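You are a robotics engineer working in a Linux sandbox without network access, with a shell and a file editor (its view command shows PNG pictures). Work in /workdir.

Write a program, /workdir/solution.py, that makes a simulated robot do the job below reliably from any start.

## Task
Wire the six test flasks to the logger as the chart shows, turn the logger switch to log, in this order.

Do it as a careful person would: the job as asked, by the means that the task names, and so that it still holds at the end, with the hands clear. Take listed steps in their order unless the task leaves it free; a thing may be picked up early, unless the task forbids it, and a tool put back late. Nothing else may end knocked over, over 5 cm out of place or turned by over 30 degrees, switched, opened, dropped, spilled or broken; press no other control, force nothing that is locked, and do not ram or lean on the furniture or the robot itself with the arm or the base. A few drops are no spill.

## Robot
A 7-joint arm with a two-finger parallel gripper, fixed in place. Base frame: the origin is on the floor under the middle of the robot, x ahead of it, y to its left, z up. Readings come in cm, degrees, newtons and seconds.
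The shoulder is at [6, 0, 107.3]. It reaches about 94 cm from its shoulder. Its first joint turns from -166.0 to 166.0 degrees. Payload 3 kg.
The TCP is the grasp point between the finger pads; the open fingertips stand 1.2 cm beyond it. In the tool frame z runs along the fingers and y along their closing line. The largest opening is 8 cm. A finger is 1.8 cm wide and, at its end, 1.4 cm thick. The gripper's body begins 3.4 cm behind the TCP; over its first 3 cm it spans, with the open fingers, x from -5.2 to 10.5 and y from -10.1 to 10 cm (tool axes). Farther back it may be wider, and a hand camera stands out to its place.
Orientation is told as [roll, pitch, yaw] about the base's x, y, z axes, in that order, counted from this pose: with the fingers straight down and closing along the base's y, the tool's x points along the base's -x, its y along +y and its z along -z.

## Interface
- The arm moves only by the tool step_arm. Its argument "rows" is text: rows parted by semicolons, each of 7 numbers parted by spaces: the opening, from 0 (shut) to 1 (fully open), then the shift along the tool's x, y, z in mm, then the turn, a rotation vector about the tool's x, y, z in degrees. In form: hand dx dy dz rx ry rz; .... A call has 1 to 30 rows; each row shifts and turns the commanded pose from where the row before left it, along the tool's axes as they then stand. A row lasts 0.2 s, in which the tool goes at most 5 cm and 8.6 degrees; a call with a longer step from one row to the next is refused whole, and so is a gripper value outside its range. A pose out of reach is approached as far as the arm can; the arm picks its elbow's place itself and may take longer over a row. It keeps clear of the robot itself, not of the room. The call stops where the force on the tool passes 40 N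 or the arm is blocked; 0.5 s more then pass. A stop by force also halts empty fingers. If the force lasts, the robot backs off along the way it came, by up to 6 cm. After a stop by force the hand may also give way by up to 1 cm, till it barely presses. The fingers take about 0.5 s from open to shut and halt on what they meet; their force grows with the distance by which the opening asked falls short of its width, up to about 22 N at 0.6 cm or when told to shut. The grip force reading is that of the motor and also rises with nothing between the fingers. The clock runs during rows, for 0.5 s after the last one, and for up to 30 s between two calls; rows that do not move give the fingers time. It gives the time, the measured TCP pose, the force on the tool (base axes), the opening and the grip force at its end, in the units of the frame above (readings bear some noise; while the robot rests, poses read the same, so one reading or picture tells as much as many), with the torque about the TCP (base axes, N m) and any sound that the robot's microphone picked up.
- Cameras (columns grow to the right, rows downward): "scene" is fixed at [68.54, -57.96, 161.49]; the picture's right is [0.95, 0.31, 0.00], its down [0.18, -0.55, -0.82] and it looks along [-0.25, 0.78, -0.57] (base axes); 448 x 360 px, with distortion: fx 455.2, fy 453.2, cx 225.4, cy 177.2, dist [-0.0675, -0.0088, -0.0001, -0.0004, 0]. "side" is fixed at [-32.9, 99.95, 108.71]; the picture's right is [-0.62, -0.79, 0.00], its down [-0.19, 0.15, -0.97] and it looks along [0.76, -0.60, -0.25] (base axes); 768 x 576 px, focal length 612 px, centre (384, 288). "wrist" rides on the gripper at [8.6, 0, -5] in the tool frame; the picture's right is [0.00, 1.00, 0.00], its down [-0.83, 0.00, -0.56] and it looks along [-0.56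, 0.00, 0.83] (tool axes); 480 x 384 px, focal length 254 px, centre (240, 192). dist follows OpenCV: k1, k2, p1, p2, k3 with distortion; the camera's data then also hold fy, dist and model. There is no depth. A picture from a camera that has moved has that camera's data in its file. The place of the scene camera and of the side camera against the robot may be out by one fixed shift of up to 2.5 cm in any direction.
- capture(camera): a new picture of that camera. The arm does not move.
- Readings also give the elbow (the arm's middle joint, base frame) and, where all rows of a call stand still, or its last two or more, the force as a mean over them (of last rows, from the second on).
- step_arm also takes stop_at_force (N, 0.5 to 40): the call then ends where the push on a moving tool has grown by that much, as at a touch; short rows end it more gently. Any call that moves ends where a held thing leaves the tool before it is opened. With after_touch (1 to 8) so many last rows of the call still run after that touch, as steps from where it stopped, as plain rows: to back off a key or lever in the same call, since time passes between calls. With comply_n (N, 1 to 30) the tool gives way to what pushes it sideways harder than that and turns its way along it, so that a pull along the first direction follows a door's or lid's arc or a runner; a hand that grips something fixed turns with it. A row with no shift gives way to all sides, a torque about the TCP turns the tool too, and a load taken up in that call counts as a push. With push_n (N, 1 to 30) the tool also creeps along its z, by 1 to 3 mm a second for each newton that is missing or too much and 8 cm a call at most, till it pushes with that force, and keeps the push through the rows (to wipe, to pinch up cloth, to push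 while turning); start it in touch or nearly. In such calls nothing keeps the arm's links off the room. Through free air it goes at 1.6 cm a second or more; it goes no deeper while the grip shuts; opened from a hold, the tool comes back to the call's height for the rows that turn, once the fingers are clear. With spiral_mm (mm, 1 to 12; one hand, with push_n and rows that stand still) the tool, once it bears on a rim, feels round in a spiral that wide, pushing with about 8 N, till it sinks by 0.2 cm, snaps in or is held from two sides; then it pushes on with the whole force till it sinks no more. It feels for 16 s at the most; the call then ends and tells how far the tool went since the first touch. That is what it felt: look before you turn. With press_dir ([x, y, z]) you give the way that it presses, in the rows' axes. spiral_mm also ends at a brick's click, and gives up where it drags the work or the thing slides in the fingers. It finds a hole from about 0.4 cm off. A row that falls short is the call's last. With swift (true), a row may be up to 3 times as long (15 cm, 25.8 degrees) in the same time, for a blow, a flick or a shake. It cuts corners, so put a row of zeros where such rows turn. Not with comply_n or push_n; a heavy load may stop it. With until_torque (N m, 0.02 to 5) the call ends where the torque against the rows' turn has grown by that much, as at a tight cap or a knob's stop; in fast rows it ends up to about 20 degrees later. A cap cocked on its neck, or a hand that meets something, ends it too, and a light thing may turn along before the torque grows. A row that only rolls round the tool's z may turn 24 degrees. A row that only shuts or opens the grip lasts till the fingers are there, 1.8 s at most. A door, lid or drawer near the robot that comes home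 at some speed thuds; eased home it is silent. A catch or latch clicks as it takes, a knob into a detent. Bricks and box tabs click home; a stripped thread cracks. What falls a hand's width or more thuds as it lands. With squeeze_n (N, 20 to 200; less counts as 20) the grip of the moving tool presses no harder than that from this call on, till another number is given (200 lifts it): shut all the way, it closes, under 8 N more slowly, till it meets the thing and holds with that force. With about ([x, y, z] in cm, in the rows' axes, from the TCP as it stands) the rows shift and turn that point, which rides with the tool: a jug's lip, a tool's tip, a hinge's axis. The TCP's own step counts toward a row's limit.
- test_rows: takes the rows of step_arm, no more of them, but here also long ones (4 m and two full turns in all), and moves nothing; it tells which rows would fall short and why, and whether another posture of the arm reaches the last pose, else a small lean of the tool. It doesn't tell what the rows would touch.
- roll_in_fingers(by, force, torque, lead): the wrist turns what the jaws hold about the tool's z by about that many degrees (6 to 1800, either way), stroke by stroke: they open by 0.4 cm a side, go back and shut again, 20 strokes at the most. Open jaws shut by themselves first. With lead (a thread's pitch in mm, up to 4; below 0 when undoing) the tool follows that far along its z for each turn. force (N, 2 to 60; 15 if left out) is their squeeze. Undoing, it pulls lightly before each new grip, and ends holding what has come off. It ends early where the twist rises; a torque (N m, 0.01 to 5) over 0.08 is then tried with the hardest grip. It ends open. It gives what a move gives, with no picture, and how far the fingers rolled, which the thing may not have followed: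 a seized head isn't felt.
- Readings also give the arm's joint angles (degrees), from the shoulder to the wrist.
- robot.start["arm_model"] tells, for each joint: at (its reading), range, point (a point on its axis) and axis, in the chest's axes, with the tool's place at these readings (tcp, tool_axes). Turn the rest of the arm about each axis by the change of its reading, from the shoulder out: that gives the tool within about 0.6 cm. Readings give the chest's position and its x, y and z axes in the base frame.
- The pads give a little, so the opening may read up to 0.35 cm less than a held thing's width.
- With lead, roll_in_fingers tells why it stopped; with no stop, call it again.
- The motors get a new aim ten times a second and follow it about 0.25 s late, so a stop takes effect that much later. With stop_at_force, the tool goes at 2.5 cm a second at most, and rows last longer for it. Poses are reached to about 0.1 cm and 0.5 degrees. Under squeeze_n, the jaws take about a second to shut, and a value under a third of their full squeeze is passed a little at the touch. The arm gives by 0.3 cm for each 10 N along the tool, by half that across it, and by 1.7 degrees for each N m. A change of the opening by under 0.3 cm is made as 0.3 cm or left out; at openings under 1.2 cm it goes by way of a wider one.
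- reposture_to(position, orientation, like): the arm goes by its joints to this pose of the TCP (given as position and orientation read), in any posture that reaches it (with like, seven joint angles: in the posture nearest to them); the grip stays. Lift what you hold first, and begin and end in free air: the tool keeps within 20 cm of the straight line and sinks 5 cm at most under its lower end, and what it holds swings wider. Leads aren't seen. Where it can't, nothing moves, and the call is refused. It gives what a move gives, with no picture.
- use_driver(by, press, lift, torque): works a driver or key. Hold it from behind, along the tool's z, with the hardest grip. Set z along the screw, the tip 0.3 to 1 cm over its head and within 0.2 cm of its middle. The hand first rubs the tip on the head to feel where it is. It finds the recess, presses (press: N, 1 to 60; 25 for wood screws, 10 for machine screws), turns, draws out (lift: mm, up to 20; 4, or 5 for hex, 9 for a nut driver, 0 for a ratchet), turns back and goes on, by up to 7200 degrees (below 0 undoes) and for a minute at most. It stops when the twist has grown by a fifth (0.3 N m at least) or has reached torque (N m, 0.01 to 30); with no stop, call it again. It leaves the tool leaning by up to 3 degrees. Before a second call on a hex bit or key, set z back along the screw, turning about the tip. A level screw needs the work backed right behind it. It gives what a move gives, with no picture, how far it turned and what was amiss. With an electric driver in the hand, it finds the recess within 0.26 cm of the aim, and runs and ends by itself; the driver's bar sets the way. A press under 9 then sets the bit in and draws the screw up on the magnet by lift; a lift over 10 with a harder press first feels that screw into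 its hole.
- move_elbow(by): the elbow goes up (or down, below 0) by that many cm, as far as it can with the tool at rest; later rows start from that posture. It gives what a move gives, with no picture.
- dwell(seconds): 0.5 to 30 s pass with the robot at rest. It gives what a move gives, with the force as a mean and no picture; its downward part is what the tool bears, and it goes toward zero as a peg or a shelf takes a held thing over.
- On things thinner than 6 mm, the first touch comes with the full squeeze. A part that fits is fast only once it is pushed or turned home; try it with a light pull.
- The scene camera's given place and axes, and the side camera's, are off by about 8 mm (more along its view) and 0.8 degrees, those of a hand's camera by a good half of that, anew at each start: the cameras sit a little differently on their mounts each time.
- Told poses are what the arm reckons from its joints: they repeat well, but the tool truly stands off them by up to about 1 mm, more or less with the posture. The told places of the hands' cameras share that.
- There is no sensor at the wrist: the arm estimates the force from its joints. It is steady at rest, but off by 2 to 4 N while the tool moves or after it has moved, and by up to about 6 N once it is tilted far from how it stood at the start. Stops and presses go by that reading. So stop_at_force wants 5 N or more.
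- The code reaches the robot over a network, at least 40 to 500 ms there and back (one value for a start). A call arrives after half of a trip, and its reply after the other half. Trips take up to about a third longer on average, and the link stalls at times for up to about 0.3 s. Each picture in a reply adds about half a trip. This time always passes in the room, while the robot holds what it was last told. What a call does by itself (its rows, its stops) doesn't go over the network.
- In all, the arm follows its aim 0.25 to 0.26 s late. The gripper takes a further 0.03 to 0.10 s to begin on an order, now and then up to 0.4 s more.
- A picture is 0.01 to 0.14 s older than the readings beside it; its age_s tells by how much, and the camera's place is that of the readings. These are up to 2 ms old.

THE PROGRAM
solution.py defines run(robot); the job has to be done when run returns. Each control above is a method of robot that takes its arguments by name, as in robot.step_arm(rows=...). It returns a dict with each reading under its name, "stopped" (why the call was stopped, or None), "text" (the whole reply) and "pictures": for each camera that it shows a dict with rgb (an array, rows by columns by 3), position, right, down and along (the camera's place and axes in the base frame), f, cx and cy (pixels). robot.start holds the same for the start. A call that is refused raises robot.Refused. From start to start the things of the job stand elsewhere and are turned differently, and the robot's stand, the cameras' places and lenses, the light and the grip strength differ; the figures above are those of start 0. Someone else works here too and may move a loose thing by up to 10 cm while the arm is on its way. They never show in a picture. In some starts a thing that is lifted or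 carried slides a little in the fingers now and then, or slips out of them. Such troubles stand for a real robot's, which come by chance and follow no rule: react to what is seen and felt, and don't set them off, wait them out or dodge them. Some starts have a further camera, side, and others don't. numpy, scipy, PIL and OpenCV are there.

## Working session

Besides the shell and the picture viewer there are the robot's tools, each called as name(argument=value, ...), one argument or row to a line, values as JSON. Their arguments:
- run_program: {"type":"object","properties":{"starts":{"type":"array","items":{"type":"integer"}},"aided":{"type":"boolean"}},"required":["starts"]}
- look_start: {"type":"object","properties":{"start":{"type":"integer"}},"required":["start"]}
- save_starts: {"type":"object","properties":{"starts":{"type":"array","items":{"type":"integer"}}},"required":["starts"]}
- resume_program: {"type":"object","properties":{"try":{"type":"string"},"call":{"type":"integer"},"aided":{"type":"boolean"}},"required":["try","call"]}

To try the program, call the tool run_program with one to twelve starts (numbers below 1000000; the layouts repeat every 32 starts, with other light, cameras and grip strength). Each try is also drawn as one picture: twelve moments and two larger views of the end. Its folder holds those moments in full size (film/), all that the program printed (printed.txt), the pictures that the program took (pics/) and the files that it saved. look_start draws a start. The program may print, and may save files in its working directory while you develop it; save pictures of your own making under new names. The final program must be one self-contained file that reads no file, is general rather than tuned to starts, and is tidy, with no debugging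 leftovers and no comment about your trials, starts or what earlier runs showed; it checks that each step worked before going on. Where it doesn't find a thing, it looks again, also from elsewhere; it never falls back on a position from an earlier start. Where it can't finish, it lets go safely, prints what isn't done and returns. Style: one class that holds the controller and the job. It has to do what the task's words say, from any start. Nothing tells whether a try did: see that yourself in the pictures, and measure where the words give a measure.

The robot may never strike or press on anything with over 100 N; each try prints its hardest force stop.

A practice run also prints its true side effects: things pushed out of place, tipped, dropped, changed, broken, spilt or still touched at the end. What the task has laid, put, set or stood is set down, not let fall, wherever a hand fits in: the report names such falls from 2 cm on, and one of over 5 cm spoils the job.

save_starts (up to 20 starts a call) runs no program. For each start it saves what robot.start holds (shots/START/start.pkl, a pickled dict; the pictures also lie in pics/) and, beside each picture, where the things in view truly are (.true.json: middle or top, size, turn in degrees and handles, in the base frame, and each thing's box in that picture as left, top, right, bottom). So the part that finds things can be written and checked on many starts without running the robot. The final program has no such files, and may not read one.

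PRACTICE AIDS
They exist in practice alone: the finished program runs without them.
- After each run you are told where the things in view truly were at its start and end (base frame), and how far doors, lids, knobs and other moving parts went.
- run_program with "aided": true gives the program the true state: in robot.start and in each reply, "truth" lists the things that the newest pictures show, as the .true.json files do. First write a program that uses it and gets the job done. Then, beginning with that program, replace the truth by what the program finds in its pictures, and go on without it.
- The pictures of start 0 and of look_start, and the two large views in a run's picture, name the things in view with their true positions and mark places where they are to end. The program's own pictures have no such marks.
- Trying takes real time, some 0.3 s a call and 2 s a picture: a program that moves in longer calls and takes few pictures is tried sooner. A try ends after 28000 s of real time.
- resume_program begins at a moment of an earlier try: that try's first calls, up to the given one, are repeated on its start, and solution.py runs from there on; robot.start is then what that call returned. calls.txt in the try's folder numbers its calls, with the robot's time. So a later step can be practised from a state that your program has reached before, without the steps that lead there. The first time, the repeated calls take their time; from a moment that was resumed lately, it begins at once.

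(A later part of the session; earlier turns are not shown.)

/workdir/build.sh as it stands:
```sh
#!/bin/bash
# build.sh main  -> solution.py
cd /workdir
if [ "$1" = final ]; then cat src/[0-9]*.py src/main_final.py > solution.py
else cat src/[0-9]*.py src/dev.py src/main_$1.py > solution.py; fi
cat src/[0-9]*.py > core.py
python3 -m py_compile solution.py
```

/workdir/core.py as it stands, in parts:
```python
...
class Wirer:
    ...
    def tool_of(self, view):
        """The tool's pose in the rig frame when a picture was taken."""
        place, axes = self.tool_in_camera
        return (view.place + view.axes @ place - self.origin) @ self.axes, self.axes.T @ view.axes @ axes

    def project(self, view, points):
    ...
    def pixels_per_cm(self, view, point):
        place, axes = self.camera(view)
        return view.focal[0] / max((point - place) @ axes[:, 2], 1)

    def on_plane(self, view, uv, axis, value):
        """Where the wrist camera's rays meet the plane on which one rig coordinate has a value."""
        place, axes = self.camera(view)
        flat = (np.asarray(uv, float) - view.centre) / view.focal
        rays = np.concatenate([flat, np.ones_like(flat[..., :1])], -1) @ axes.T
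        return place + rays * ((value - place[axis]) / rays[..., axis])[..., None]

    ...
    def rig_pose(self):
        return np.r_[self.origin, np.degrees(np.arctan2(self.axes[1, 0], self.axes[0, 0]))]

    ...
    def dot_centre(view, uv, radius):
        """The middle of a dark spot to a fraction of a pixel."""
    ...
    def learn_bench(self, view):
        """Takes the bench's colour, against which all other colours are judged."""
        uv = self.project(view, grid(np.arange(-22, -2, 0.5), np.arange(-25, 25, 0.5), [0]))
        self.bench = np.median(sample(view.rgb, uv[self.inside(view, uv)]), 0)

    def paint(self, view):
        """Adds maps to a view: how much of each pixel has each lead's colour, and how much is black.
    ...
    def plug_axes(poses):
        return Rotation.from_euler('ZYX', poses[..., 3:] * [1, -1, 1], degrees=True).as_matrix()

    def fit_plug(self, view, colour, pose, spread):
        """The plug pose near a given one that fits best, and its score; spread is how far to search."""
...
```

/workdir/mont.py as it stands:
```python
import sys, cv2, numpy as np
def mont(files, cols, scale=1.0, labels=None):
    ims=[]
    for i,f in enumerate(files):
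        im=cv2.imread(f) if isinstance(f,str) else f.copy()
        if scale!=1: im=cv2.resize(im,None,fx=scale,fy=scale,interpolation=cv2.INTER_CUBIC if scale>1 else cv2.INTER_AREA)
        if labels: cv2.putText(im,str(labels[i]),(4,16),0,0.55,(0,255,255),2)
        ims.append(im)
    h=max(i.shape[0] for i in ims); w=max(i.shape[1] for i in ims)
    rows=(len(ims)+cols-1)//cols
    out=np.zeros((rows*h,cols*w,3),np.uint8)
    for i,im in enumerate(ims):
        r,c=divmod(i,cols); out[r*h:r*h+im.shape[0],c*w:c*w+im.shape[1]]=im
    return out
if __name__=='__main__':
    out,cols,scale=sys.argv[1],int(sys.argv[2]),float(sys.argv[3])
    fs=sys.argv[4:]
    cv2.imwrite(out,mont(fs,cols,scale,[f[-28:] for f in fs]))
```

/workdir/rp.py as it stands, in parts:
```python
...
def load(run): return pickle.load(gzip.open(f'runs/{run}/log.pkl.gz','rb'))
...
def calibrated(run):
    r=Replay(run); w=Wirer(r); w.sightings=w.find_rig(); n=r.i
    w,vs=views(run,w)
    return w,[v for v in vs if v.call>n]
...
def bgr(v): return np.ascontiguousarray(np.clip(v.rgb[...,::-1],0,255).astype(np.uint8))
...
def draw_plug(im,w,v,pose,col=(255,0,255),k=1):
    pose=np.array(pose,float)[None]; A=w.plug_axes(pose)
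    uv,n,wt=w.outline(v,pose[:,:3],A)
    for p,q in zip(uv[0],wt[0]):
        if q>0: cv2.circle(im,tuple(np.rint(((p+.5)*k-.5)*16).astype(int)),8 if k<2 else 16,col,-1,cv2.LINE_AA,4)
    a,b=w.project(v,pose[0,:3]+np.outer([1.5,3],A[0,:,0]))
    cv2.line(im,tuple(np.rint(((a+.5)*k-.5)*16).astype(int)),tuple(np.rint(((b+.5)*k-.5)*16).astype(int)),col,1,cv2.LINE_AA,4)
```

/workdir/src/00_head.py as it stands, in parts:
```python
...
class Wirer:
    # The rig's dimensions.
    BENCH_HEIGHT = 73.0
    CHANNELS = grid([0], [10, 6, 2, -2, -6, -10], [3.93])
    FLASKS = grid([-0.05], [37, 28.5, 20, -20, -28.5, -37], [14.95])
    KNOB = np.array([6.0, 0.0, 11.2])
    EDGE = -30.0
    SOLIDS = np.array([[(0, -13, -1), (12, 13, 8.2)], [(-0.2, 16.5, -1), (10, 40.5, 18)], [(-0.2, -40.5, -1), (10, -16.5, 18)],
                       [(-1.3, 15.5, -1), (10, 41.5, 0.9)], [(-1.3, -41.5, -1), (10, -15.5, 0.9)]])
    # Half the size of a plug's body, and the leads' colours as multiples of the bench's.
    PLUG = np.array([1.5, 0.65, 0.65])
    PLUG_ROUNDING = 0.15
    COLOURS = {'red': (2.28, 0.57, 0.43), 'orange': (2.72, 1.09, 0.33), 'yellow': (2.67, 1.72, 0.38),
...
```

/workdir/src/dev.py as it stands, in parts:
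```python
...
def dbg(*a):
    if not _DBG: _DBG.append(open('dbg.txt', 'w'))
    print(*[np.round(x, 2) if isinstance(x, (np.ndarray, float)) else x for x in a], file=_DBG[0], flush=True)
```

run_program(
  starts=[0,7],
)

```text
start 0: the program ran to its end; ended at 262 s after 209 calls; force stops 0; side effects: none; picture: runs/008_start0/film.png
truly, at the start (base frame, cm): red lead middle [13.0, 52.9, 71.7]; red plug middle [10.5, 76.7, 73.6], turned -48.0 degrees; red plug middle [36.7, 47.1, 73.6], turned -48.0 degrees; yellow lead middle [20.4, 59.5, 73.2]; yellow plug middle [16.4, 78.3, 73.6], turned -42.0 degrees; yellow plug middle [39.2, 57.2, 73.6], turned -40.0 degrees; green lead middle [21.9, 57.3, 73.5]; green plug middle [14.0, 69.5, 73.7], turned -19.0 degrees; green plug middle [35.6, 60.7, 73.6], turned -21.0 degrees; blue lead middle [54.4, 26.9, 73.3]; blue plug middle [68.5, 28.4, 73.6], turned -31.0 degrees; blue plug middle [49.0, 40.0, 73.6], turned -31.0 degrees; white lead middle [51.8, 27.6, 73.2]; white plug middle [70.8, 24.3, 73.6], turned -46.0 degrees; white plug middle [49.2, 46.7, 73.6], turned -46.0 degrees; orange lead middle [48.2, 27.6, 73.2]
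truly, at the end (base frame, cm): red lead middle [21.8, 61.0, 73.7]; red plug middle [23.4, 77.6, 73.6], turned -94.0 degrees; red plug middle [44.1, 59.7, 77.0], turned -45.0 degrees; yellow lead middle [30.0, 60.6, 74.1]; yellow plug middle [32.4, 75.3, 74.8], turned -85.0 degrees; yellow plug middle [46.9, 56.8, 77.0], turned -45.0 degrees; green lead middle [30.7, 60.1, 80.0]; green plug middle [34.2, 69.6, 88.0], turned -46.0 degrees; green plug middle [41.3, 62.5, 77.0], turned -44.0 degrees; blue lead middle [52.9, 37.5, 80.5]; blue plug middle [62.5, 41.3, 88.0], turned -45.0 degrees; blue plug middle [55.4, 48.4, 77.0], turned -45.0 degrees; white lead middle [52.4, 36.5, 78.2]; white plug middle [68.5, 35.3, 88.0], turned -45.0 degrees; white plug middle [49.8, 54.0, 77.0], turned -45.0 degrees; orange lead middle [53.6, 35.8, 77.8]

start 7: the program ran to its end; ended at 241 s after 209 calls; force stops 0; side effects: none; picture: runs/008_start7/film.png
truly, at the start (base frame, cm): red lead middle [39.3, 31.5, 73.2]; red plug middle [49.7, 50.5, 73.6], turned -82.0 degrees; red plug middle [55.3, 11.4, 73.6], turned -82.0 degrees; yellow lead middle [46.7, 33.4, 73.2]; yellow plug middle [57.4, 49.4, 73.6], turned -86.0 degrees; yellow plug middle [58.5, 18.3, 73.6], turned -88.0 degrees; green lead middle [43.7, 32.7, 73.4]; green plug middle [53.9, 42.0, 73.6], turned -105.0 degrees; green plug middle [49.8, 19.4, 73.7], turned -105.0 degrees; blue lead middle [50.9, -11.0, 73.3]; blue plug middle [56.3, -24.0, 73.6], turned -104.0 degrees; blue plug middle [61.9, -2.0, 73.6], turned -104.0 degrees; white lead middle [45.5, -12.7, 73.2]; white plug middle [56.9, -28.3, 73.6], turned -90.0 degrees; white plug middle [56.9, 2.8, 73.6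], turned -90.0 degrees; orange lead middle [34.0, -10.3, 70.2]
truly, at the end (base frame, cm): red lead middle [49.1, 33.2, 76.8]; red plug middle [63.4, 47.0, 88.0], turned -91.0 degrees; red plug middle [61.7, 15.9, 73.6], turned -79.0 degrees; yellow lead middle [51.8, 27.4, 77.7]; yellow plug middle [63.4, 38.5, 88.0], turned -90.0 degrees; yellow plug middle [62.1, 10.9, 73.6], turned -104.0 degrees; green lead middle [53.9, 25.9, 80.5]; green plug middle [63.4, 30.0, 88.0], turned -90.0 degrees; green plug middle [63.4, 20.0, 77.0], turned -90.0 degrees; blue lead middle [54.7, -9.5, 74.3]; blue plug middle [61.9, -12.2, 73.6], turned -29.0 degrees; blue plug middle [63.4, 0.0, 77.0], turned -90.0 degrees; white lead middle [52.7, -6.6, 78.2]; white plug middle [63.4, -18.5, 88.0], turned -90.0 degrees; white plug middle [63.4, 8.0, 77.0], turned -90.0 degrees; orange lead middle [48.0, -11.5, 76.9]
```

```bash
cd /workdir && for s in 0 7; do echo == $s; grep -v "stop #.*changed by" runs/008_start$s/dbg.txt | sed 's/  */ /g; s/0\.000e+00/0/g' | cut -c1-170; done
```

```text
== 0
survey 13 re(-15.8,2.5,-4)0.82 or(-4.2,-2.2,-10)0.77 ye(-6.9,7.8,4)0.80 gr(-6.9,12.7,22)0.79 bl(-12.2,-11.1,16)0.80 wh(-7.1,-6.7,-1)0.78
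-- orange [ -4.24 -2.22 0.65 -10.03 0. 0. ] tilt 12 room 0.31 to [ 0. -6. 3.93]
hover 15 [ 0.21 -0.19 0. 0.3 0. 0. ] 0.65
grip True 1.23 [ 0.03 -0.03 0.02]
stand 21 1.23 [ 0.01 -0.06 -0.02] [40.6, 39.7, 6.4, 112.1, -14.8, 16.6, 13.7]
push False [ 0. -0.13 0.01] [1.0, -2.2, 0.0] snap 1.23
survey 29 re(-15.8,2.5,-3)0.82 or(0.7,-6.6,3)0.56 ye(-7.0,7.8,4)0.77 gr(-6.9,12.7,23)0.80 bl(-12.2,-11.1,15)0.81 wh(-7.1,-6.9,-11)0.62
-- green [-6.91 12.68 0.65 22.57 0. 0. ] tilt 12 room 2.73 to [ 0. 10. 3.93]
hover 31 [0.21 0.07 0. 2.11 0. 0. ] 0.63
grip True 1.23 [ 0.03 -0.01 0.04]
stand 37 1.23 [-0.03 -0.07 -0.01] [55.8, 42.9, 5.5, 104.9, -17.8, 22.0, 30.1]
push False [ 0.1 -0.11 0. ] [0.6, -3.1, 1.0] snap 1.23
survey 45 re(-15.7,2.5,-4)0.82 or(0.7,-6.6,3)0.53 ye(-6.9,7.8,4)0.78 gr(0.5,11.2,3)0.49 bl(-12.2,-11.2,16)0.80 wh(-7.2,-6.8,-7)0.64
-- yellow [-6.91 7.78 0.65 3.96 0. 0. ] tilt 12 room 3.11 to [0. 2. 3.93]
hover 47 [ 0.16 -0.03 0. 0.96 0. 0. ] 0.65
grip True 1.23 [-0.05 0.03 0.1 ]
stand 53 1.23 [ 0. -0.04 0.05] [48.8, 40.6, 5.5, 109.6, -16.8, 18.8, 22.9]
push False [-0.03 -0.12 0.08] [0.3, -3.5, -0.3] snap 1.23
survey 61 re(-15.7,2.5,-4)0.81 or(0.7,-6.6,2)0.53 ye(0.4,2.3,-2)0.43 gr(0.4,11.1,2)0.46 bl(-12.2,-11.2,16)0.81 wh(-7.2,-6.9,-9)0.61
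-- white [-7.21 -6.9 0.65 -9.24 0. 0. ] tilt 12 room 3.3 to [ 0. -2. 3.93]
hover 63 [0.08 0.05 0. 9.11 0. 0. ] 0.67
grip True 1.23 [ 0.02 0.01 -0.01]
stand 69 1.23 [ 0.01 -0.01 -0.03] [43.3, 40.2, 7.2, 110.9, -17.1, 17.9, 18.7]
push False [-0.05 -0.12 0. ] [-1.5, -5.6, 2.5] snap 1.23
survey 77 re(-15.7,2.5,-3)0.81 or(0.7,-6.5,0)0.57 bl(-12.2,-11.2,14)0.82
-- blue [-12.18 -11.16 0.65 14.37 0. 0. ] tilt 12 room 6.88 to [ 0. -10. 3.93]
hover 79 [ 0.16 -0.18 0. -2.08 0. 0. ] 0.62
grip True 1.23 [ 0.07 -0.03 0.04]
stand 85 1.23 [ 0.02 -0.05 0.04] [39.4, 39.4, 4.4, 112.5, -7.4, 16.1, 4.2]
push False [-0.02 -0.09 0.07] [-1.4, -3.7, 0.7] snap 1.23
survey 93 re(-15.8,2.5,-4)0.82 or(0.8,-6.5,2)0.56
-- red [-15.79 2.5 0.65 -3.78 0. 0. ] tilt 12 room 11.55 to [0. 6. 3.93]
hover 95 [ 0.23 -0.12 0. 0.6 0. 0. ] 0.69
grip True 1.23 [0.02 0.03 0. ]
stand 101 1.23 [ 0.01 -0.02 -0.01] [50.7, 41.8, 7.0, 107.3, -20.1, 20.4, 28.5]
push True [ 0.1 -0.11 -0.01] [-8.0, -14.7, 3.3] snap 1.23
survey 109 re(-13.4,41.9,-3)0.84 ye(-8.2,38.4,21)0.78 ye(0.8,-1.3,-18)0.46 gr(-15.5,34.0,43)0.80 gr(0.8,7.5,4)0.63
-- green [-15.55 34.01 0.65 42.75 0. 0. ] tilt 12 room 7.15 to [-0.05 20. 14.95]
hover 111 [0.11 0.11 0. 2.15 0. 0. ] 0.6
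grip True 1.25 [ 0.01 -0. 0.01]
stand 117 1.25 [ 0.04 -0.09 0.02] [58.9, 35.8, 12.4, 98.3, -20.0, 36.6, 37.9]
push True [ 0.16 -0.04 -0.02] [-5.3, -12.1, 2.1] snap 1.25
survey 125 re(-13.4,41.9,-3)0.82 re(0.8,3.2,1)0.47 ye(-8.8,24.9,-32)0.77 gr(0.8,7.5,-3)0.55
-- yellow [ -8.83 24.91 0.65 -31.75 0. 0. ] tilt 12 room 3.03 to [-0.05 28.5 14.95]
hover 127 [ 0.1 -0.31 0. 0.79 0. 0. ] 0.65
grip True 1.23 [-0.03 -0. 0.1 ]
stand 133 1.23 [ 0.01 -0.08 0.01] [64.8, 42.9, 14.2, 85.9, -22.6, 43.4, 44.7]
push False [-1.29 0.04 0.08] [0.8, -1.6, 1.2] None 1.23
survey 141 re(-13.4,41.9,-3)0.83 re(0.8,3.2,2)0.47 gr(0.7,7.6,1)0.54
-- red [-13.37 41.91 0.65 -3.06 0. 0. ] tilt 20 room 9.07 to [-0.05 37. 14.95]
hover 143 [ 0.2 -0.1 0. 0.01 0. 0. ] 0.64
grip True 1.23 [ 0.04 -0.03 0.09]
stand 149 1.23 [ 0.03 -0. 0.06] [74.9, 49.6, 10.2, 75.1, -29.2, 42.7, 54.9]
push False [-1.15 0.1 -0.01] [0.1, -0.2, -1.2] None 1.23
survey 157 or(-10.7,-41.0,-40)0.78 or(0.9,-2.9,-7)0.46 bl(-6.6,-33.0,-4)0.76 wh(-7.8,-37.5,-20)0.76
-- blue [ -6.61 -33. 0.65 -4.4 0. 0. ] tilt 12 room 2.6 to [ -0.05 -20. 14.95]
hover 159 [ 0.18 -0.15 0. 0.71 0. 0. ] 0.61
grip True 1.23 [ 0.05 -0.05 -0.04]
stand 165 1.23 [ 0.07 -0. -0.06] [29.3, 27.3, 6.3, 112.9, -1.7, 28.0, -8.9]
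push False [ 0.01 -0.13 0.03] [-0.8, -1.6, -0.1] snap 1.23
survey 173 or(-10.7,-40.9,-40)0.78 or(0.9,-2.9,-1)0.46 wh(-7.8,-37.5,-20)0.82
-- white [ -7.83 -37.52 0.65 -20.16 0. 0. ] tilt 12 room 3.58 to [ -0.05 -28.5 14.95]
hover 175 [ 0.07 -0.23 0. 0.96 0. 0. ] 0.75
grip True 1.23 [ 0.05 0.01 -0.02]
stand 181 1.23 [0.01 0.02 0. ] [23.1, 29.9, 5.3, 107.9, 2.1, 30.8, -19.1]
push False [-0.01 -0.14 0.05] [-1.0, -1.9, 0.8] snap 1.23
survey 189 or(-10.7,-41.0,-39)0.78 or(0.9,-2.8,0)0.46 bl(0.5,-7.2,6)0.42
-- orange [-10.67 -40.99 0.65 -38.62 0. 0. ] tilt 12 room 3.91 to [ -0.05 -37. 14.95]
hover 191 [ 0.06 -0.32 0. -0.25 0. 0. ] 0.65
grip True 1.23 [ 0.04 -0.03 -0.05]
stand 197 1.23 [-0.01 -0.08 -0.04] [11.1, 34.9, 11.1, 100.0, -1.8, 34.6, -24.5]
push False [-0.1 -0.13 -0.1 ] [-0.1, -1.7, 0.1] snap 1.23
== 7
survey 13 re(-9.8,1.4,9)0.82 or(-18.9,-0.1,5)0.54 ye(-6.6,8.2,2)0.79 gr(-15.2,9.3,-17)0.81 bl(-3.3,-12.0,-13)0.65 wh(-8.1,-7.2,1)0.80
-- blue [ -3.27 -11.97 0.65 -13.15 0. 0. ] tilt 20 room 0.53 to [ 0. -10. 3.93]
hover 15 [ 0.2 -0.07 0. -1.91 0. 0. ] 0.59
grip True 1.22 [ 0.04 -0.05 0.03]
stand 21 1.22 [-0.01 -0.05 0. ] [0.7, 28.9, -2.9, 141.2, -11.3, -10.2, 9.7]
push False [0.03 0.06 0.01] [-2.1, -0.5, 2.4] snap 1.22
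survey 29 re(-9.7,1.3,8)0.82 or(-18.8,-0.2,6)0.57 ye(-6.6,8.2,2)0.78 gr(-15.2,9.4,-16)0.81 wh(-8.0,-7.3,2)0.81
-- yellow [-6.61 8.2 0.65 2.09 0. 0. ] tilt 12 room 2.86 to [0. 2. 3.93]
hover 31 [0.2 0.09 0. 1.17 0. 0. ] 0.63
grip True 1.22 [-0.03 0. 0. ]
stand 37 1.22 [-0.08 0.03 -0.02] [5.8, 29.2, 3.3, 132.9, -29.8, 6.9, 37.8]
push False [-1.29 0. 0.06] [0.0, -0.2, 2.6] None 1.22
survey 45 re(-9.7,1.4,10)0.79 or(-18.9,-0.2,2)0.54 ye(-1.5,2.3,-6)0.61 gr(-11.1,6.6,-3)0.82 wh(-8.1,-7.2,2)0.81
-- white [-8.1 -7.22 0.65 1.9 0. 0. ] tilt 12 room 4.35 to [ 0. -2. 3.93]
hover 47 [ 0.09 0.04 0. -2.09 0. 0. ] 0.72
grip True 1.22 [-0.05 -0. -0.04]
stand 53 1.22 [-0.02 -0.03 -0.07] [6.1, 28.5, 0.0, 135.3, -18.5, 4.4, 24.6]
push False [-0.06 0.03 0.05] [-2.7, 0.7, 2.2] snap 1.22
survey 61 re(-9.7,1.4,13)0.78 or(-18.9,-0.2,6)0.55 ye(-1.4,2.3,-6)0.61 gr(-11.1,6.5,-3)0.82
-- red [-9.71 1.38 0.65 12.5 0. 0. ] tilt 12 room 5.73 to [0. 6. 3.93]
hover 63 [ 0.11 0.08 0. -3.32 0. 0. ] 0.63
grip True 1.22 [-0.03 -0. 0.04]
stand 69 1.22 [0.01 0.02 0.09] [17.1, 29.8, -2.0, 131.6, -17.5, 7.4, 32.6]
push False [-1.29 0.03 -0.02] [-1.8, 0.6, 3.3] None 1.22
survey 77 re(-3.4,5.8,10)0.78 or(-18.9,-0.2,0)0.60 ye(-1.5,2.3,-7)0.60 gr(-11.1,6.6,-3)0.82
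-- green [-11.12 6.56 0.65 -2.66 0. 0. ] tilt 12 room 7.36 to [ 0. 10. 3.93]
hover 79 [ 0.11 0.03 0. -0.38 0. 0. ] 0.65
grip True 1.22 [0.01 0.01 0.01]
stand 85 1.22 [ 0.02 0. -0.03] [17.2, 31.2, 1.1, 128.3, -25.6, 9.9, 43.2]
push False [-0.04 0.03 0.04] [-3.2, -1.4, 3.0] snap 1.22
survey 93 re(-3.3,5.9,7)0.79 or(-18.8,-0.2,2)0.62 ye(-1.5,2.3,-8)0.59
-- orange [-18.83 -0.22 0.65 2.31 0. 0. ] tilt 12 room 13.77 to [ 0. -6. 3.93]
hover 95 [ 0.27 0.03 0. -6.26 0. 0. ] 0.47
grip True 1.22 [-0.01 -0.02 0.03]
stand 101 1.22 [-0.04 -0.02 -0.04] [-10.4, 28.9, 9.2, 134.5, -36.2, 6.3, 32.9]
push False [-1.2 0. -0.03] [-1.8, 1.0, 3.0] None 1.22
survey 109 re(-15.4,40.5,8)0.82 re(-3.5,6.0,0)0.72 ye(-7.8,38.9,22)0.78 ye(-1.5,0.3,-17)0.48 gr(-10.8,31.4,8)0.84 gr(0.8,7.3,3)0.55
-- green [-10.82 31.43 0.65 7.67 0. 0. ] tilt 12 room 6.24 to [-0.05 20. 14.95]
hover 111 [ 0.15 0.06 0. -0.11 0. 0. ] 0.65
grip True 1.22 [ 0.05 0.03 -0.03]
stand 117 1.22 [ 0.04 0.02 -0.06] [-1.7, 25.1, 31.8, 120.4, -36.0, 32.1, 56.3]
push True [0.06 0.02 0. ] [-18.0, -4.8, 4.4] snap 1.22
survey 125 re(-15.4,40.4,8)0.83 re(-3.4,5.9,4)0.70 ye(-7.7,38.9,21)0.77 gr(0.9,7.3,1)0.57
-- yellow [-7.73 38.92 0.65 21.25 0. 0. ] tilt 12 room 3.47 to [-0.05 28.5 14.95]
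hover 127 [0.07 0.09 0. 1.26 0. 0. ] 0.62
grip True 1.22 [0.08 0.04 0.01]
stand 133 1.22 [-0. 0.05 -0.01] [9.7, 31.4, 29.0, 109.3, -36.1, 38.1, 61.9]
push False [0.05 0.02 0. ] [-3.0, -0.9, 3.5] snap 1.22
survey 141 re(-15.4,40.4,8)0.82 re(-3.5,5.9,5)0.72 ye(-3.0,1.1,-13)0.74 ye(-1.6,26.6,166)0.47 gr(0.8,7.3,-2)0.56
-- red [-15.4 40.43 0.65 7.9 0. 0. ] tilt 12 room 10.2 to [-0.05 37. 14.95]
hover 143 [0.14 0.08 0. 0.17 0. 0. ] 0.68
grip True 1.22 [ 0.08 0.08 -0.06]
stand 149 1.22 [0.04 0.07 0. ] [21.0, 39.2, 25.6, 95.1, -34.8, 44.4, 64.4]
push False [0.06 0.06 0.01] [-3.9, -1.0, 4.0] snap 1.22
survey 157 or(-17.3,-39.6,2)0.76 or(-3.4,-6.2,-1)0.69 bl(-8.7,-34.0,-15)0.78 wh(-7.8,-38.2,-21)0.75
-- blue [ -8.67 -34.04 0.65 -15.47 0. 0. ] tilt 12 room 4.46 to [ -0.05 -20. 14.95]
hover 159 [ 0.12 -0.03 0. 0.31 0. 0. ] 0.65
grip True 1.22 [-0. 0.03 0.01]
stand 165 1.22 [0.04 0.01 0.12] [-21.9, 11.8, 10.7, 137.9, 0.9, 18.8, -12.3]
push False [-1.26 -0.02 -0.05] [0.3, -0.8, 1.6] None 1.22
survey 173 or(-17.3,-39.6,2)0.78 or(-3.5,-6.2,1)0.69 bl(-3.3,-22.6,66)0.77 bl(0.7,-7.5,5)0.52 wh(-7.9,-38.2,-17)0.72
-- white [ -7.94 -38.18 0.65 -16.76 0. 0. ] tilt 12 room 3.72 to [ -0.05 -28.5 14.95]
hover 175 [ 0.15 0.04 0. -0.25 0. 0. ] 0.71
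grip True 1.22 [ 0.04 -0.06 -0.03]
stand 181 1.22 [ 0.07 -0.07 0. ] [-27.9, 14.8, 8.2, 133.0, 5.6, 21.3, -25.2]
push True [ 0.25 0.02 -0.06] [-12.1, 1.0, 4.0] snap 1.22
survey 189 or(-17.3,-39.6,2)0.76 or(-3.5,-6.2,2)0.70 bl(-3.3,-22.6,64)0.75
-- orange [-17.26 -39.55 0.65 1.74 0. 0. ] tilt 12 room 12.22 to [ -0.05 -37. 14.95]
hover 191 [0.16 0.03 0. 0.4 0. 0. ] 0.65
grip True 1.22 [0.03 0.04 0.09]
stand 197 1.22 [ 0.03 -0.01 0.06] [-26.4, 18.9, -0.8, 125.6, 13.7, 25.3, -38.9]
push True [0.09 0.02 0.1 ] [-17.8, 3.9, 7.0] snap 1.22
```

```bash
cd /workdir && cat > show.py <<'E'
import sys
from rp import *
# show.py out cols scale crop(x0,y0,x1,y1|-) run:call,call ...
out,cols,k,crop=sys.argv[1],int(sys.argv[2]),float(sys.argv[3]),sys.argv[4]
ims=[];labs=[]
for a in sys.argv[5:]:
    run,calls=a.split(':'); _,log=load(run)
    for c in calls.split(','):
        c=int(c)
        while log[c-1][0]!='capture': c+=1
        im=np.asarray(list(log[c-1][2]['pictures'].values())[0]['rgb'],np.uint8)[...,::-1]
        if crop!='-':
            x0,y0,x1,y1=map(int,crop.split(',')); im=im[y0:y1,x0:x1]
        ims.append(np.ascontiguousarray(im)); labs.append(run.split('start')[1]+':%d'%c)
cv2.imwrite(out,mont(ims,cols,k,labs))
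E
python3 show.py v/a.png 6 1.6 160,130,320,310 008_start0:127,131,133,136,69,181 008_start7:31,35,37,40,67,69,99,101,163,165,53,181
```

```text
(no output)
```

View /workdir/v/a.png

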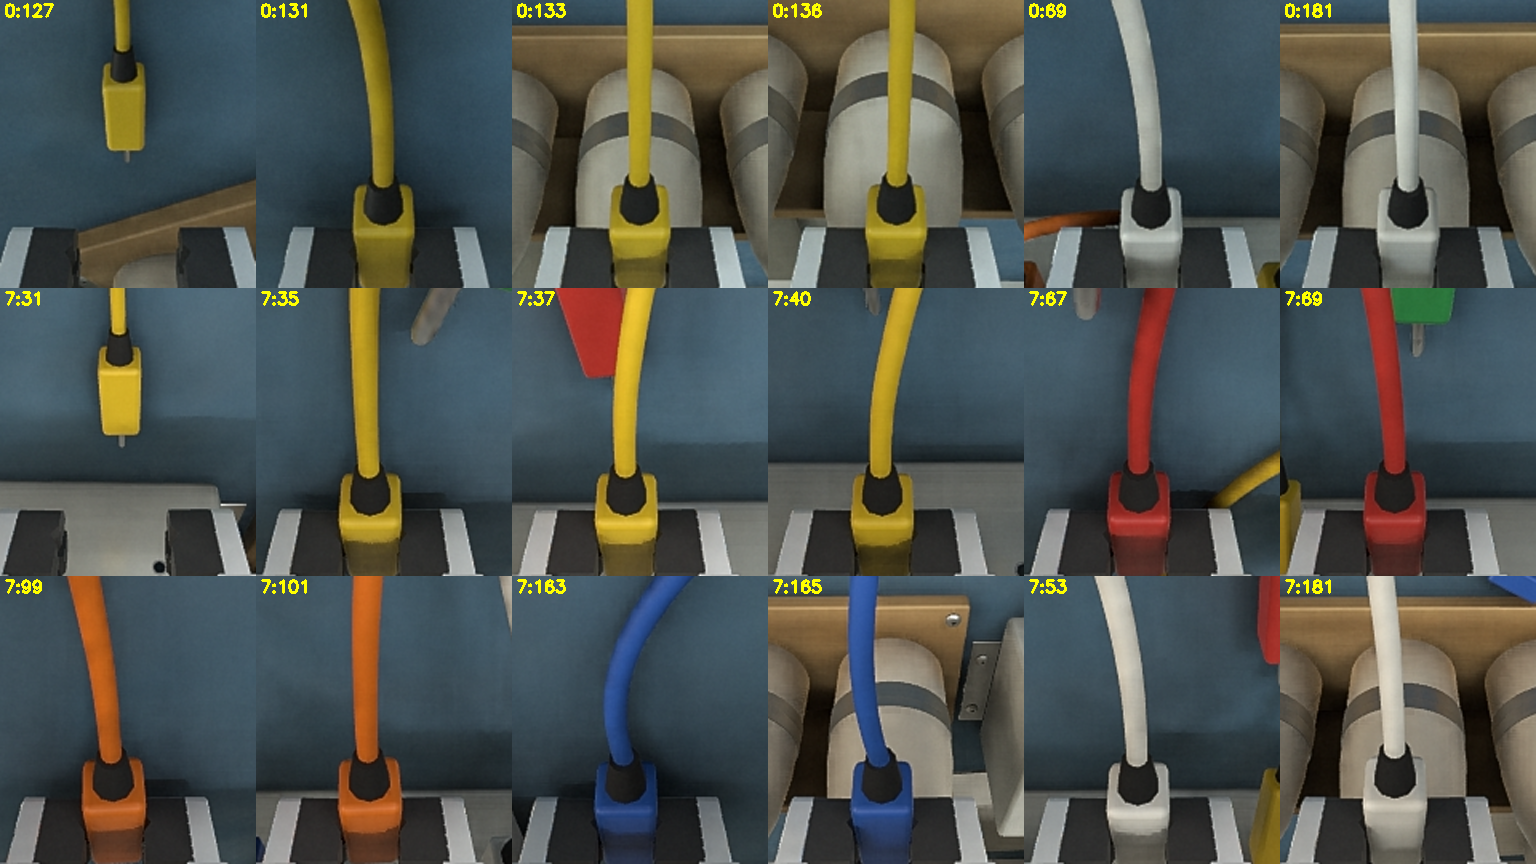

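```bash
cd /workdir && python3 show.py v/a.png 6 2.0 176,230,304,384 008_start0:133,149,117,165,69,181 008_start7:37,69,101,165,53,85 008_start7:40,72,104,168,56,88
```

```text
(no output)
```

View /workdir/v/a.png

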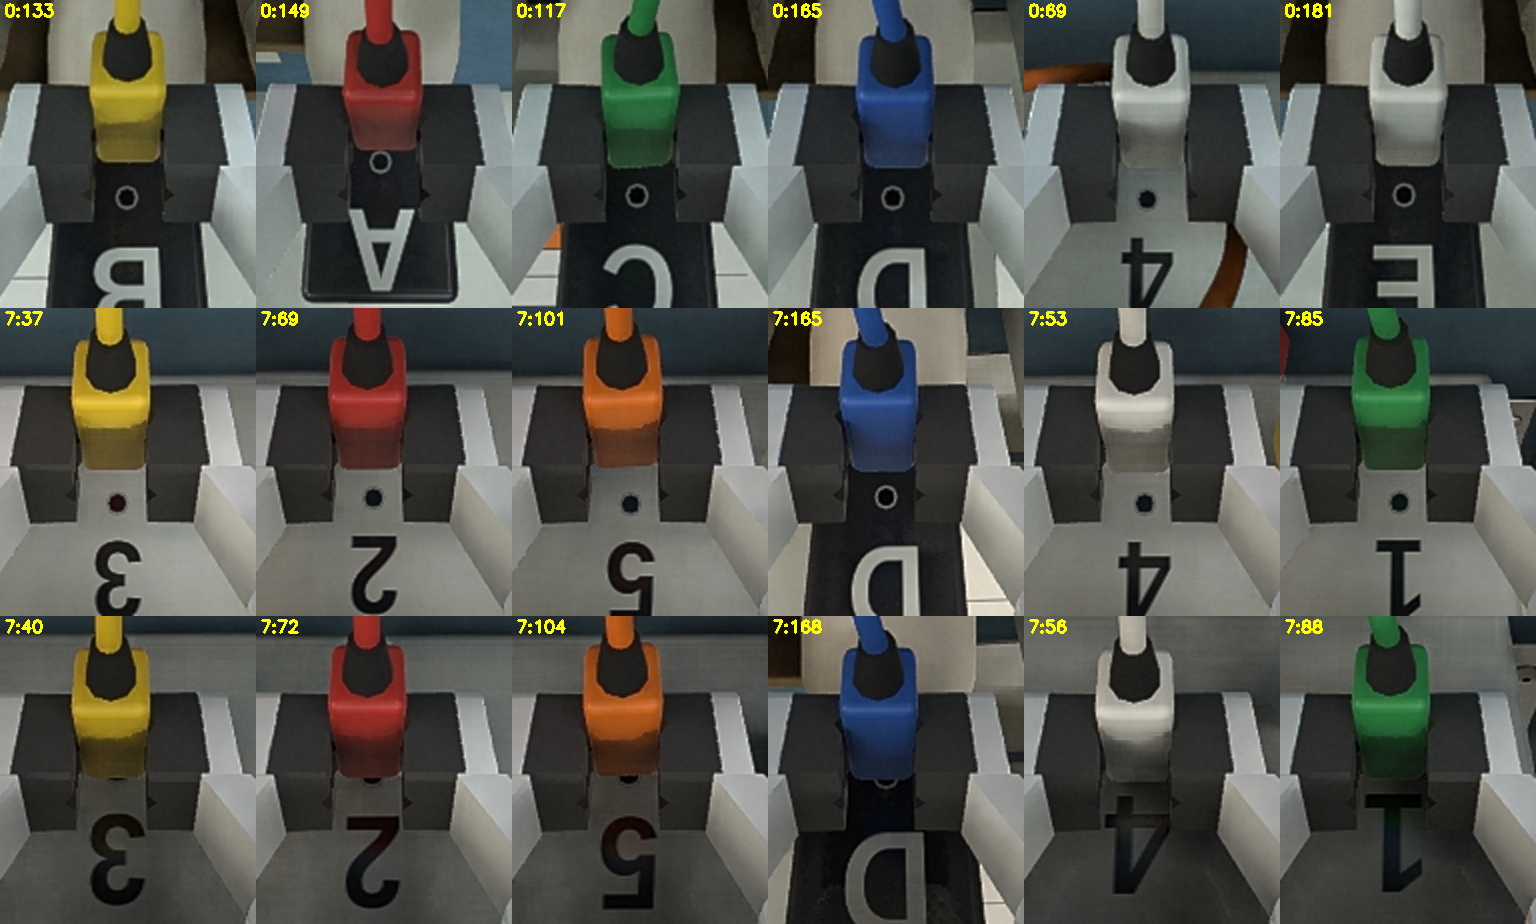

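```bash
cd /workdir && sed -i 's/\[3.93\])/[4.0])/; s/\[14.95\])/[15.0])/' src/00_head.py && ./build.sh first && cat > t10.py <<'E'
from rp import *
import re
np.set_printoptions(precision=2,suppress=True,linewidth=200,floatmode='fixed')
ims=[]
for run in ('008_start0','008_start7'):
    w,vs=calibrated(run); V={v.call:v for v in vs}; w.learn_bench(vs[0]); print(w.rig_pose(),w.mount)
    txt=open(f'runs/{run}/dbg.txt').read()
    for blk in txt.split('-- ')[1:]:
        c=blk.split()[0]; n=int(re.search(r'stand (\d+)',blk).group(1)); ok='snap' in blk
        v=w.paint(V[n]); tp,T=w.tool_of(v); g=V[n-2]; gp,G=w.tool_of(g)
        S=np.r_[w.CHANNELS,w.FLASKS]; s=S[np.linalg.norm(S-tp,axis=1).argmin()]
        nom=np.r_[tp+[0.5,0,0.65-gp[2]],np.degrees(np.arctan2(-T[0,1],T[1,1])),0,0]
        pose,sc=w.fit_plug(v,c,nom,np.array([.6,.15,.3,0,8,0]))
        tip=pose[:3]+3*w.plug_axes(pose)[:,0]
        uv=w.dot_centre(v,w.project(v,s),0.22*w.pixels_per_cm(v,s)); hole=w.on_plane(v,uv,0,s[0])
        print(n,c[:3],'OK ' if ok else 'BAD',s[1],'d',pose[:3]-nom[:3],'pitch %.1f sc %.2f'%(pose[4],sc),'hole',(hole-s)[1:],'tip-hole',(tip-hole)[1:],'nom',(nom[:3]-hole)[1:])
        im=cv2.resize(bgr(v),None,fx=3,fy=3,interpolation=cv2.INTER_CUBIC); draw_plug(im,w,v,pose,k=3)
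        ims.append(im[235*3:345*3,205*3:270*3])
cv2.imwrite('v/a.png',mont(ims,8,1))
E
python3 t10.py
```

```text
[49.38 56.62 72.99 45.18] [-0.06  0.55  0.54  0.98  0.11 -0.00]
21 ora OK  -6.0 d [ 0.27 -0.01  0.23] pitch -12.8 sc 0.44 hole [-0.04 -0.00] tip-hole [ 0.04 -0.50] nom [ 0.06 -0.06]
37 gre OK  10.0 d [ 0.10 -0.03  0.09] pitch -7.1 sc 0.46 hole [-0.03  0.02] tip-hole [ 0.02 -0.39] nom [ 0.04 -0.11]
53 yel OK  2.0 d [ 0.61 -0.03  0.18] pitch -13.3 sc 0.47 hole [-0.02 -0.01] tip-hole [ 0.03 -0.63] nom [ 0.07 -0.12]
69 whi OK  -2.0 d [-0.28 -0.02 -0.23] pitch -14.6 sc 0.62 hole [-0.04  0.00] tip-hole [ 0.09 -1.07] nom [ 0.10 -0.08]
85 blu OK  -10.0 d [-0.21  0.00 -0.26] pitch -14.5 sc 0.53 hole [-0.03 -0.02] tip-hole [ 0.07 -1.05] nom [ 0.07 -0.04]
101 red OK  6.0 d [ 0.43 -0.00  0.13] pitch -12.2 sc 0.45 hole [-0.02  0.00] tip-hole [ 0.11 -0.58] nom [ 0.11 -0.08]
117 gre OK  20.0 d [ 0.16 -0.03  0.06] pitch -4.7 sc 0.54 hole [-0.01  0.02] tip-hole [ 0.03 -0.27] nom [ 0.04 -0.08]
133 yel BAD 28.5 d [-0.21 -0.01  0.17] pitch -0.4 sc 0.60 hole [-0.02  0.03] tip-hole [ 0.03 -0.02] nom [ 0.04 -0.16]
149 red BAD 37.0 d [-0.24 -0.03  0.15] pitch 1.6 sc 0.62 hole [-0.05  0.07] tip-hole [0.11 0.09] nom [ 0.15 -0.14]
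165 blu OK  -20.0 d [-0.09 -0.02 -0.24] pitch -11.3 sc 0.43 hole [-0.04 -0.01] tip-hole [ 0.09 -0.89] nom [ 0.12 -0.07]
181 whi OK  -28.5 d [-0.70 -0.01  0.02] pitch -7.5 sc 0.53 hole [-0.05 -0.02] tip-hole [ 0.11 -0.38] nom [ 0.14 -0.00]
197 ora OK  -37.0 d [ 0.62 -0.03  0.20] pitch -12.1 sc 0.43 hole [-0.03 -0.03] tip-hole [ 0.03 -0.45] nom [ 0.04 -0.02]
[64.95  9.99 72.91 -0.04] [0.40 0.47 0.51 0.47 0.18 0.19]
21 blu OK  -10.0 d [ 0.01  0.02 -0.32] pitch -11.5 sc 0.40 hole [0.03 0.03] tip-hole [-0.08 -1.04] nom [-0.10 -0.12]
37 yel BAD 2.0 d [-0.42  0.00  0.26] pitch -3.9 sc 0.53 hole [0.02 0.02] tip-hole [ 0.02 -0.08] nom [ 0.01 -0.13]
53 whi OK  -2.0 d [-0.42  0.00 -0.32] pitch -12.9 sc 0.53 hole [ 0.03 -0.00] tip-hole [-0.06 -1.12] nom [-0.06 -0.13]
69 red BAD 6.0 d [-0.42  0.01  0.27] pitch -3.1 sc 0.60 hole [ 0.03 -0.01] tip-hole [0.01 0.05] nom [-0.01 -0.05]
85 gre OK  10.0 d [-0.40  0.01 -0.19] pitch -12.9 sc 0.52 hole [0.02 0.01] tip-hole [-0.03 -0.98] nom [-0.03 -0.12]
101 ora BAD -6.0 d [-0.56 -0.00  0.30] pitch -4.4 sc 0.54 hole [0.03 0.01] tip-hole [-0.03 -0.10] nom [-0.03 -0.16]
117 gre OK  20.0 d [-0.01 -0.00  0.12] pitch -4.9 sc 0.53 hole [0.01 0.03] tip-hole [ 0.01 -0.24] nom [ 0.01 -0.10]
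133 yel OK  28.5 d [ 0.74 -0.03  0.13] pitch -11.7 sc 0.43 hole [0.00 0.02] tip-hole [-0.01 -0.56] nom [ 0.03 -0.08]
149 red OK  37.0 d [0.13 0.00 0.24] pitch -10.1 sc 0.45 hole [0.00 0.01] tip-hole [ 0.07 -0.28] nom [0.06 0.01]
165 blu BAD -20.0 d [-0.02 -0.02 -0.17] pitch -9.4 sc 0.45 hole [0.01 0.03] tip-hole [-0.03 -0.65] nom [-0.00  0.01]
181 whi OK  -28.5 d [-0.54  0.03 -0.15] pitch -5.0 sc 0.52 hole [-0.02  0.03] tip-hole [-0.04 -0.47] nom [-0.08 -0.05]
197 ora OK  -37.0 d [ 0.63 -0.00  0.16] pitch -13.2 sc 0.44 hole [-0.01  0.04] tip-hole [-0.02 -0.63] nom [-0.02 -0.11]
```

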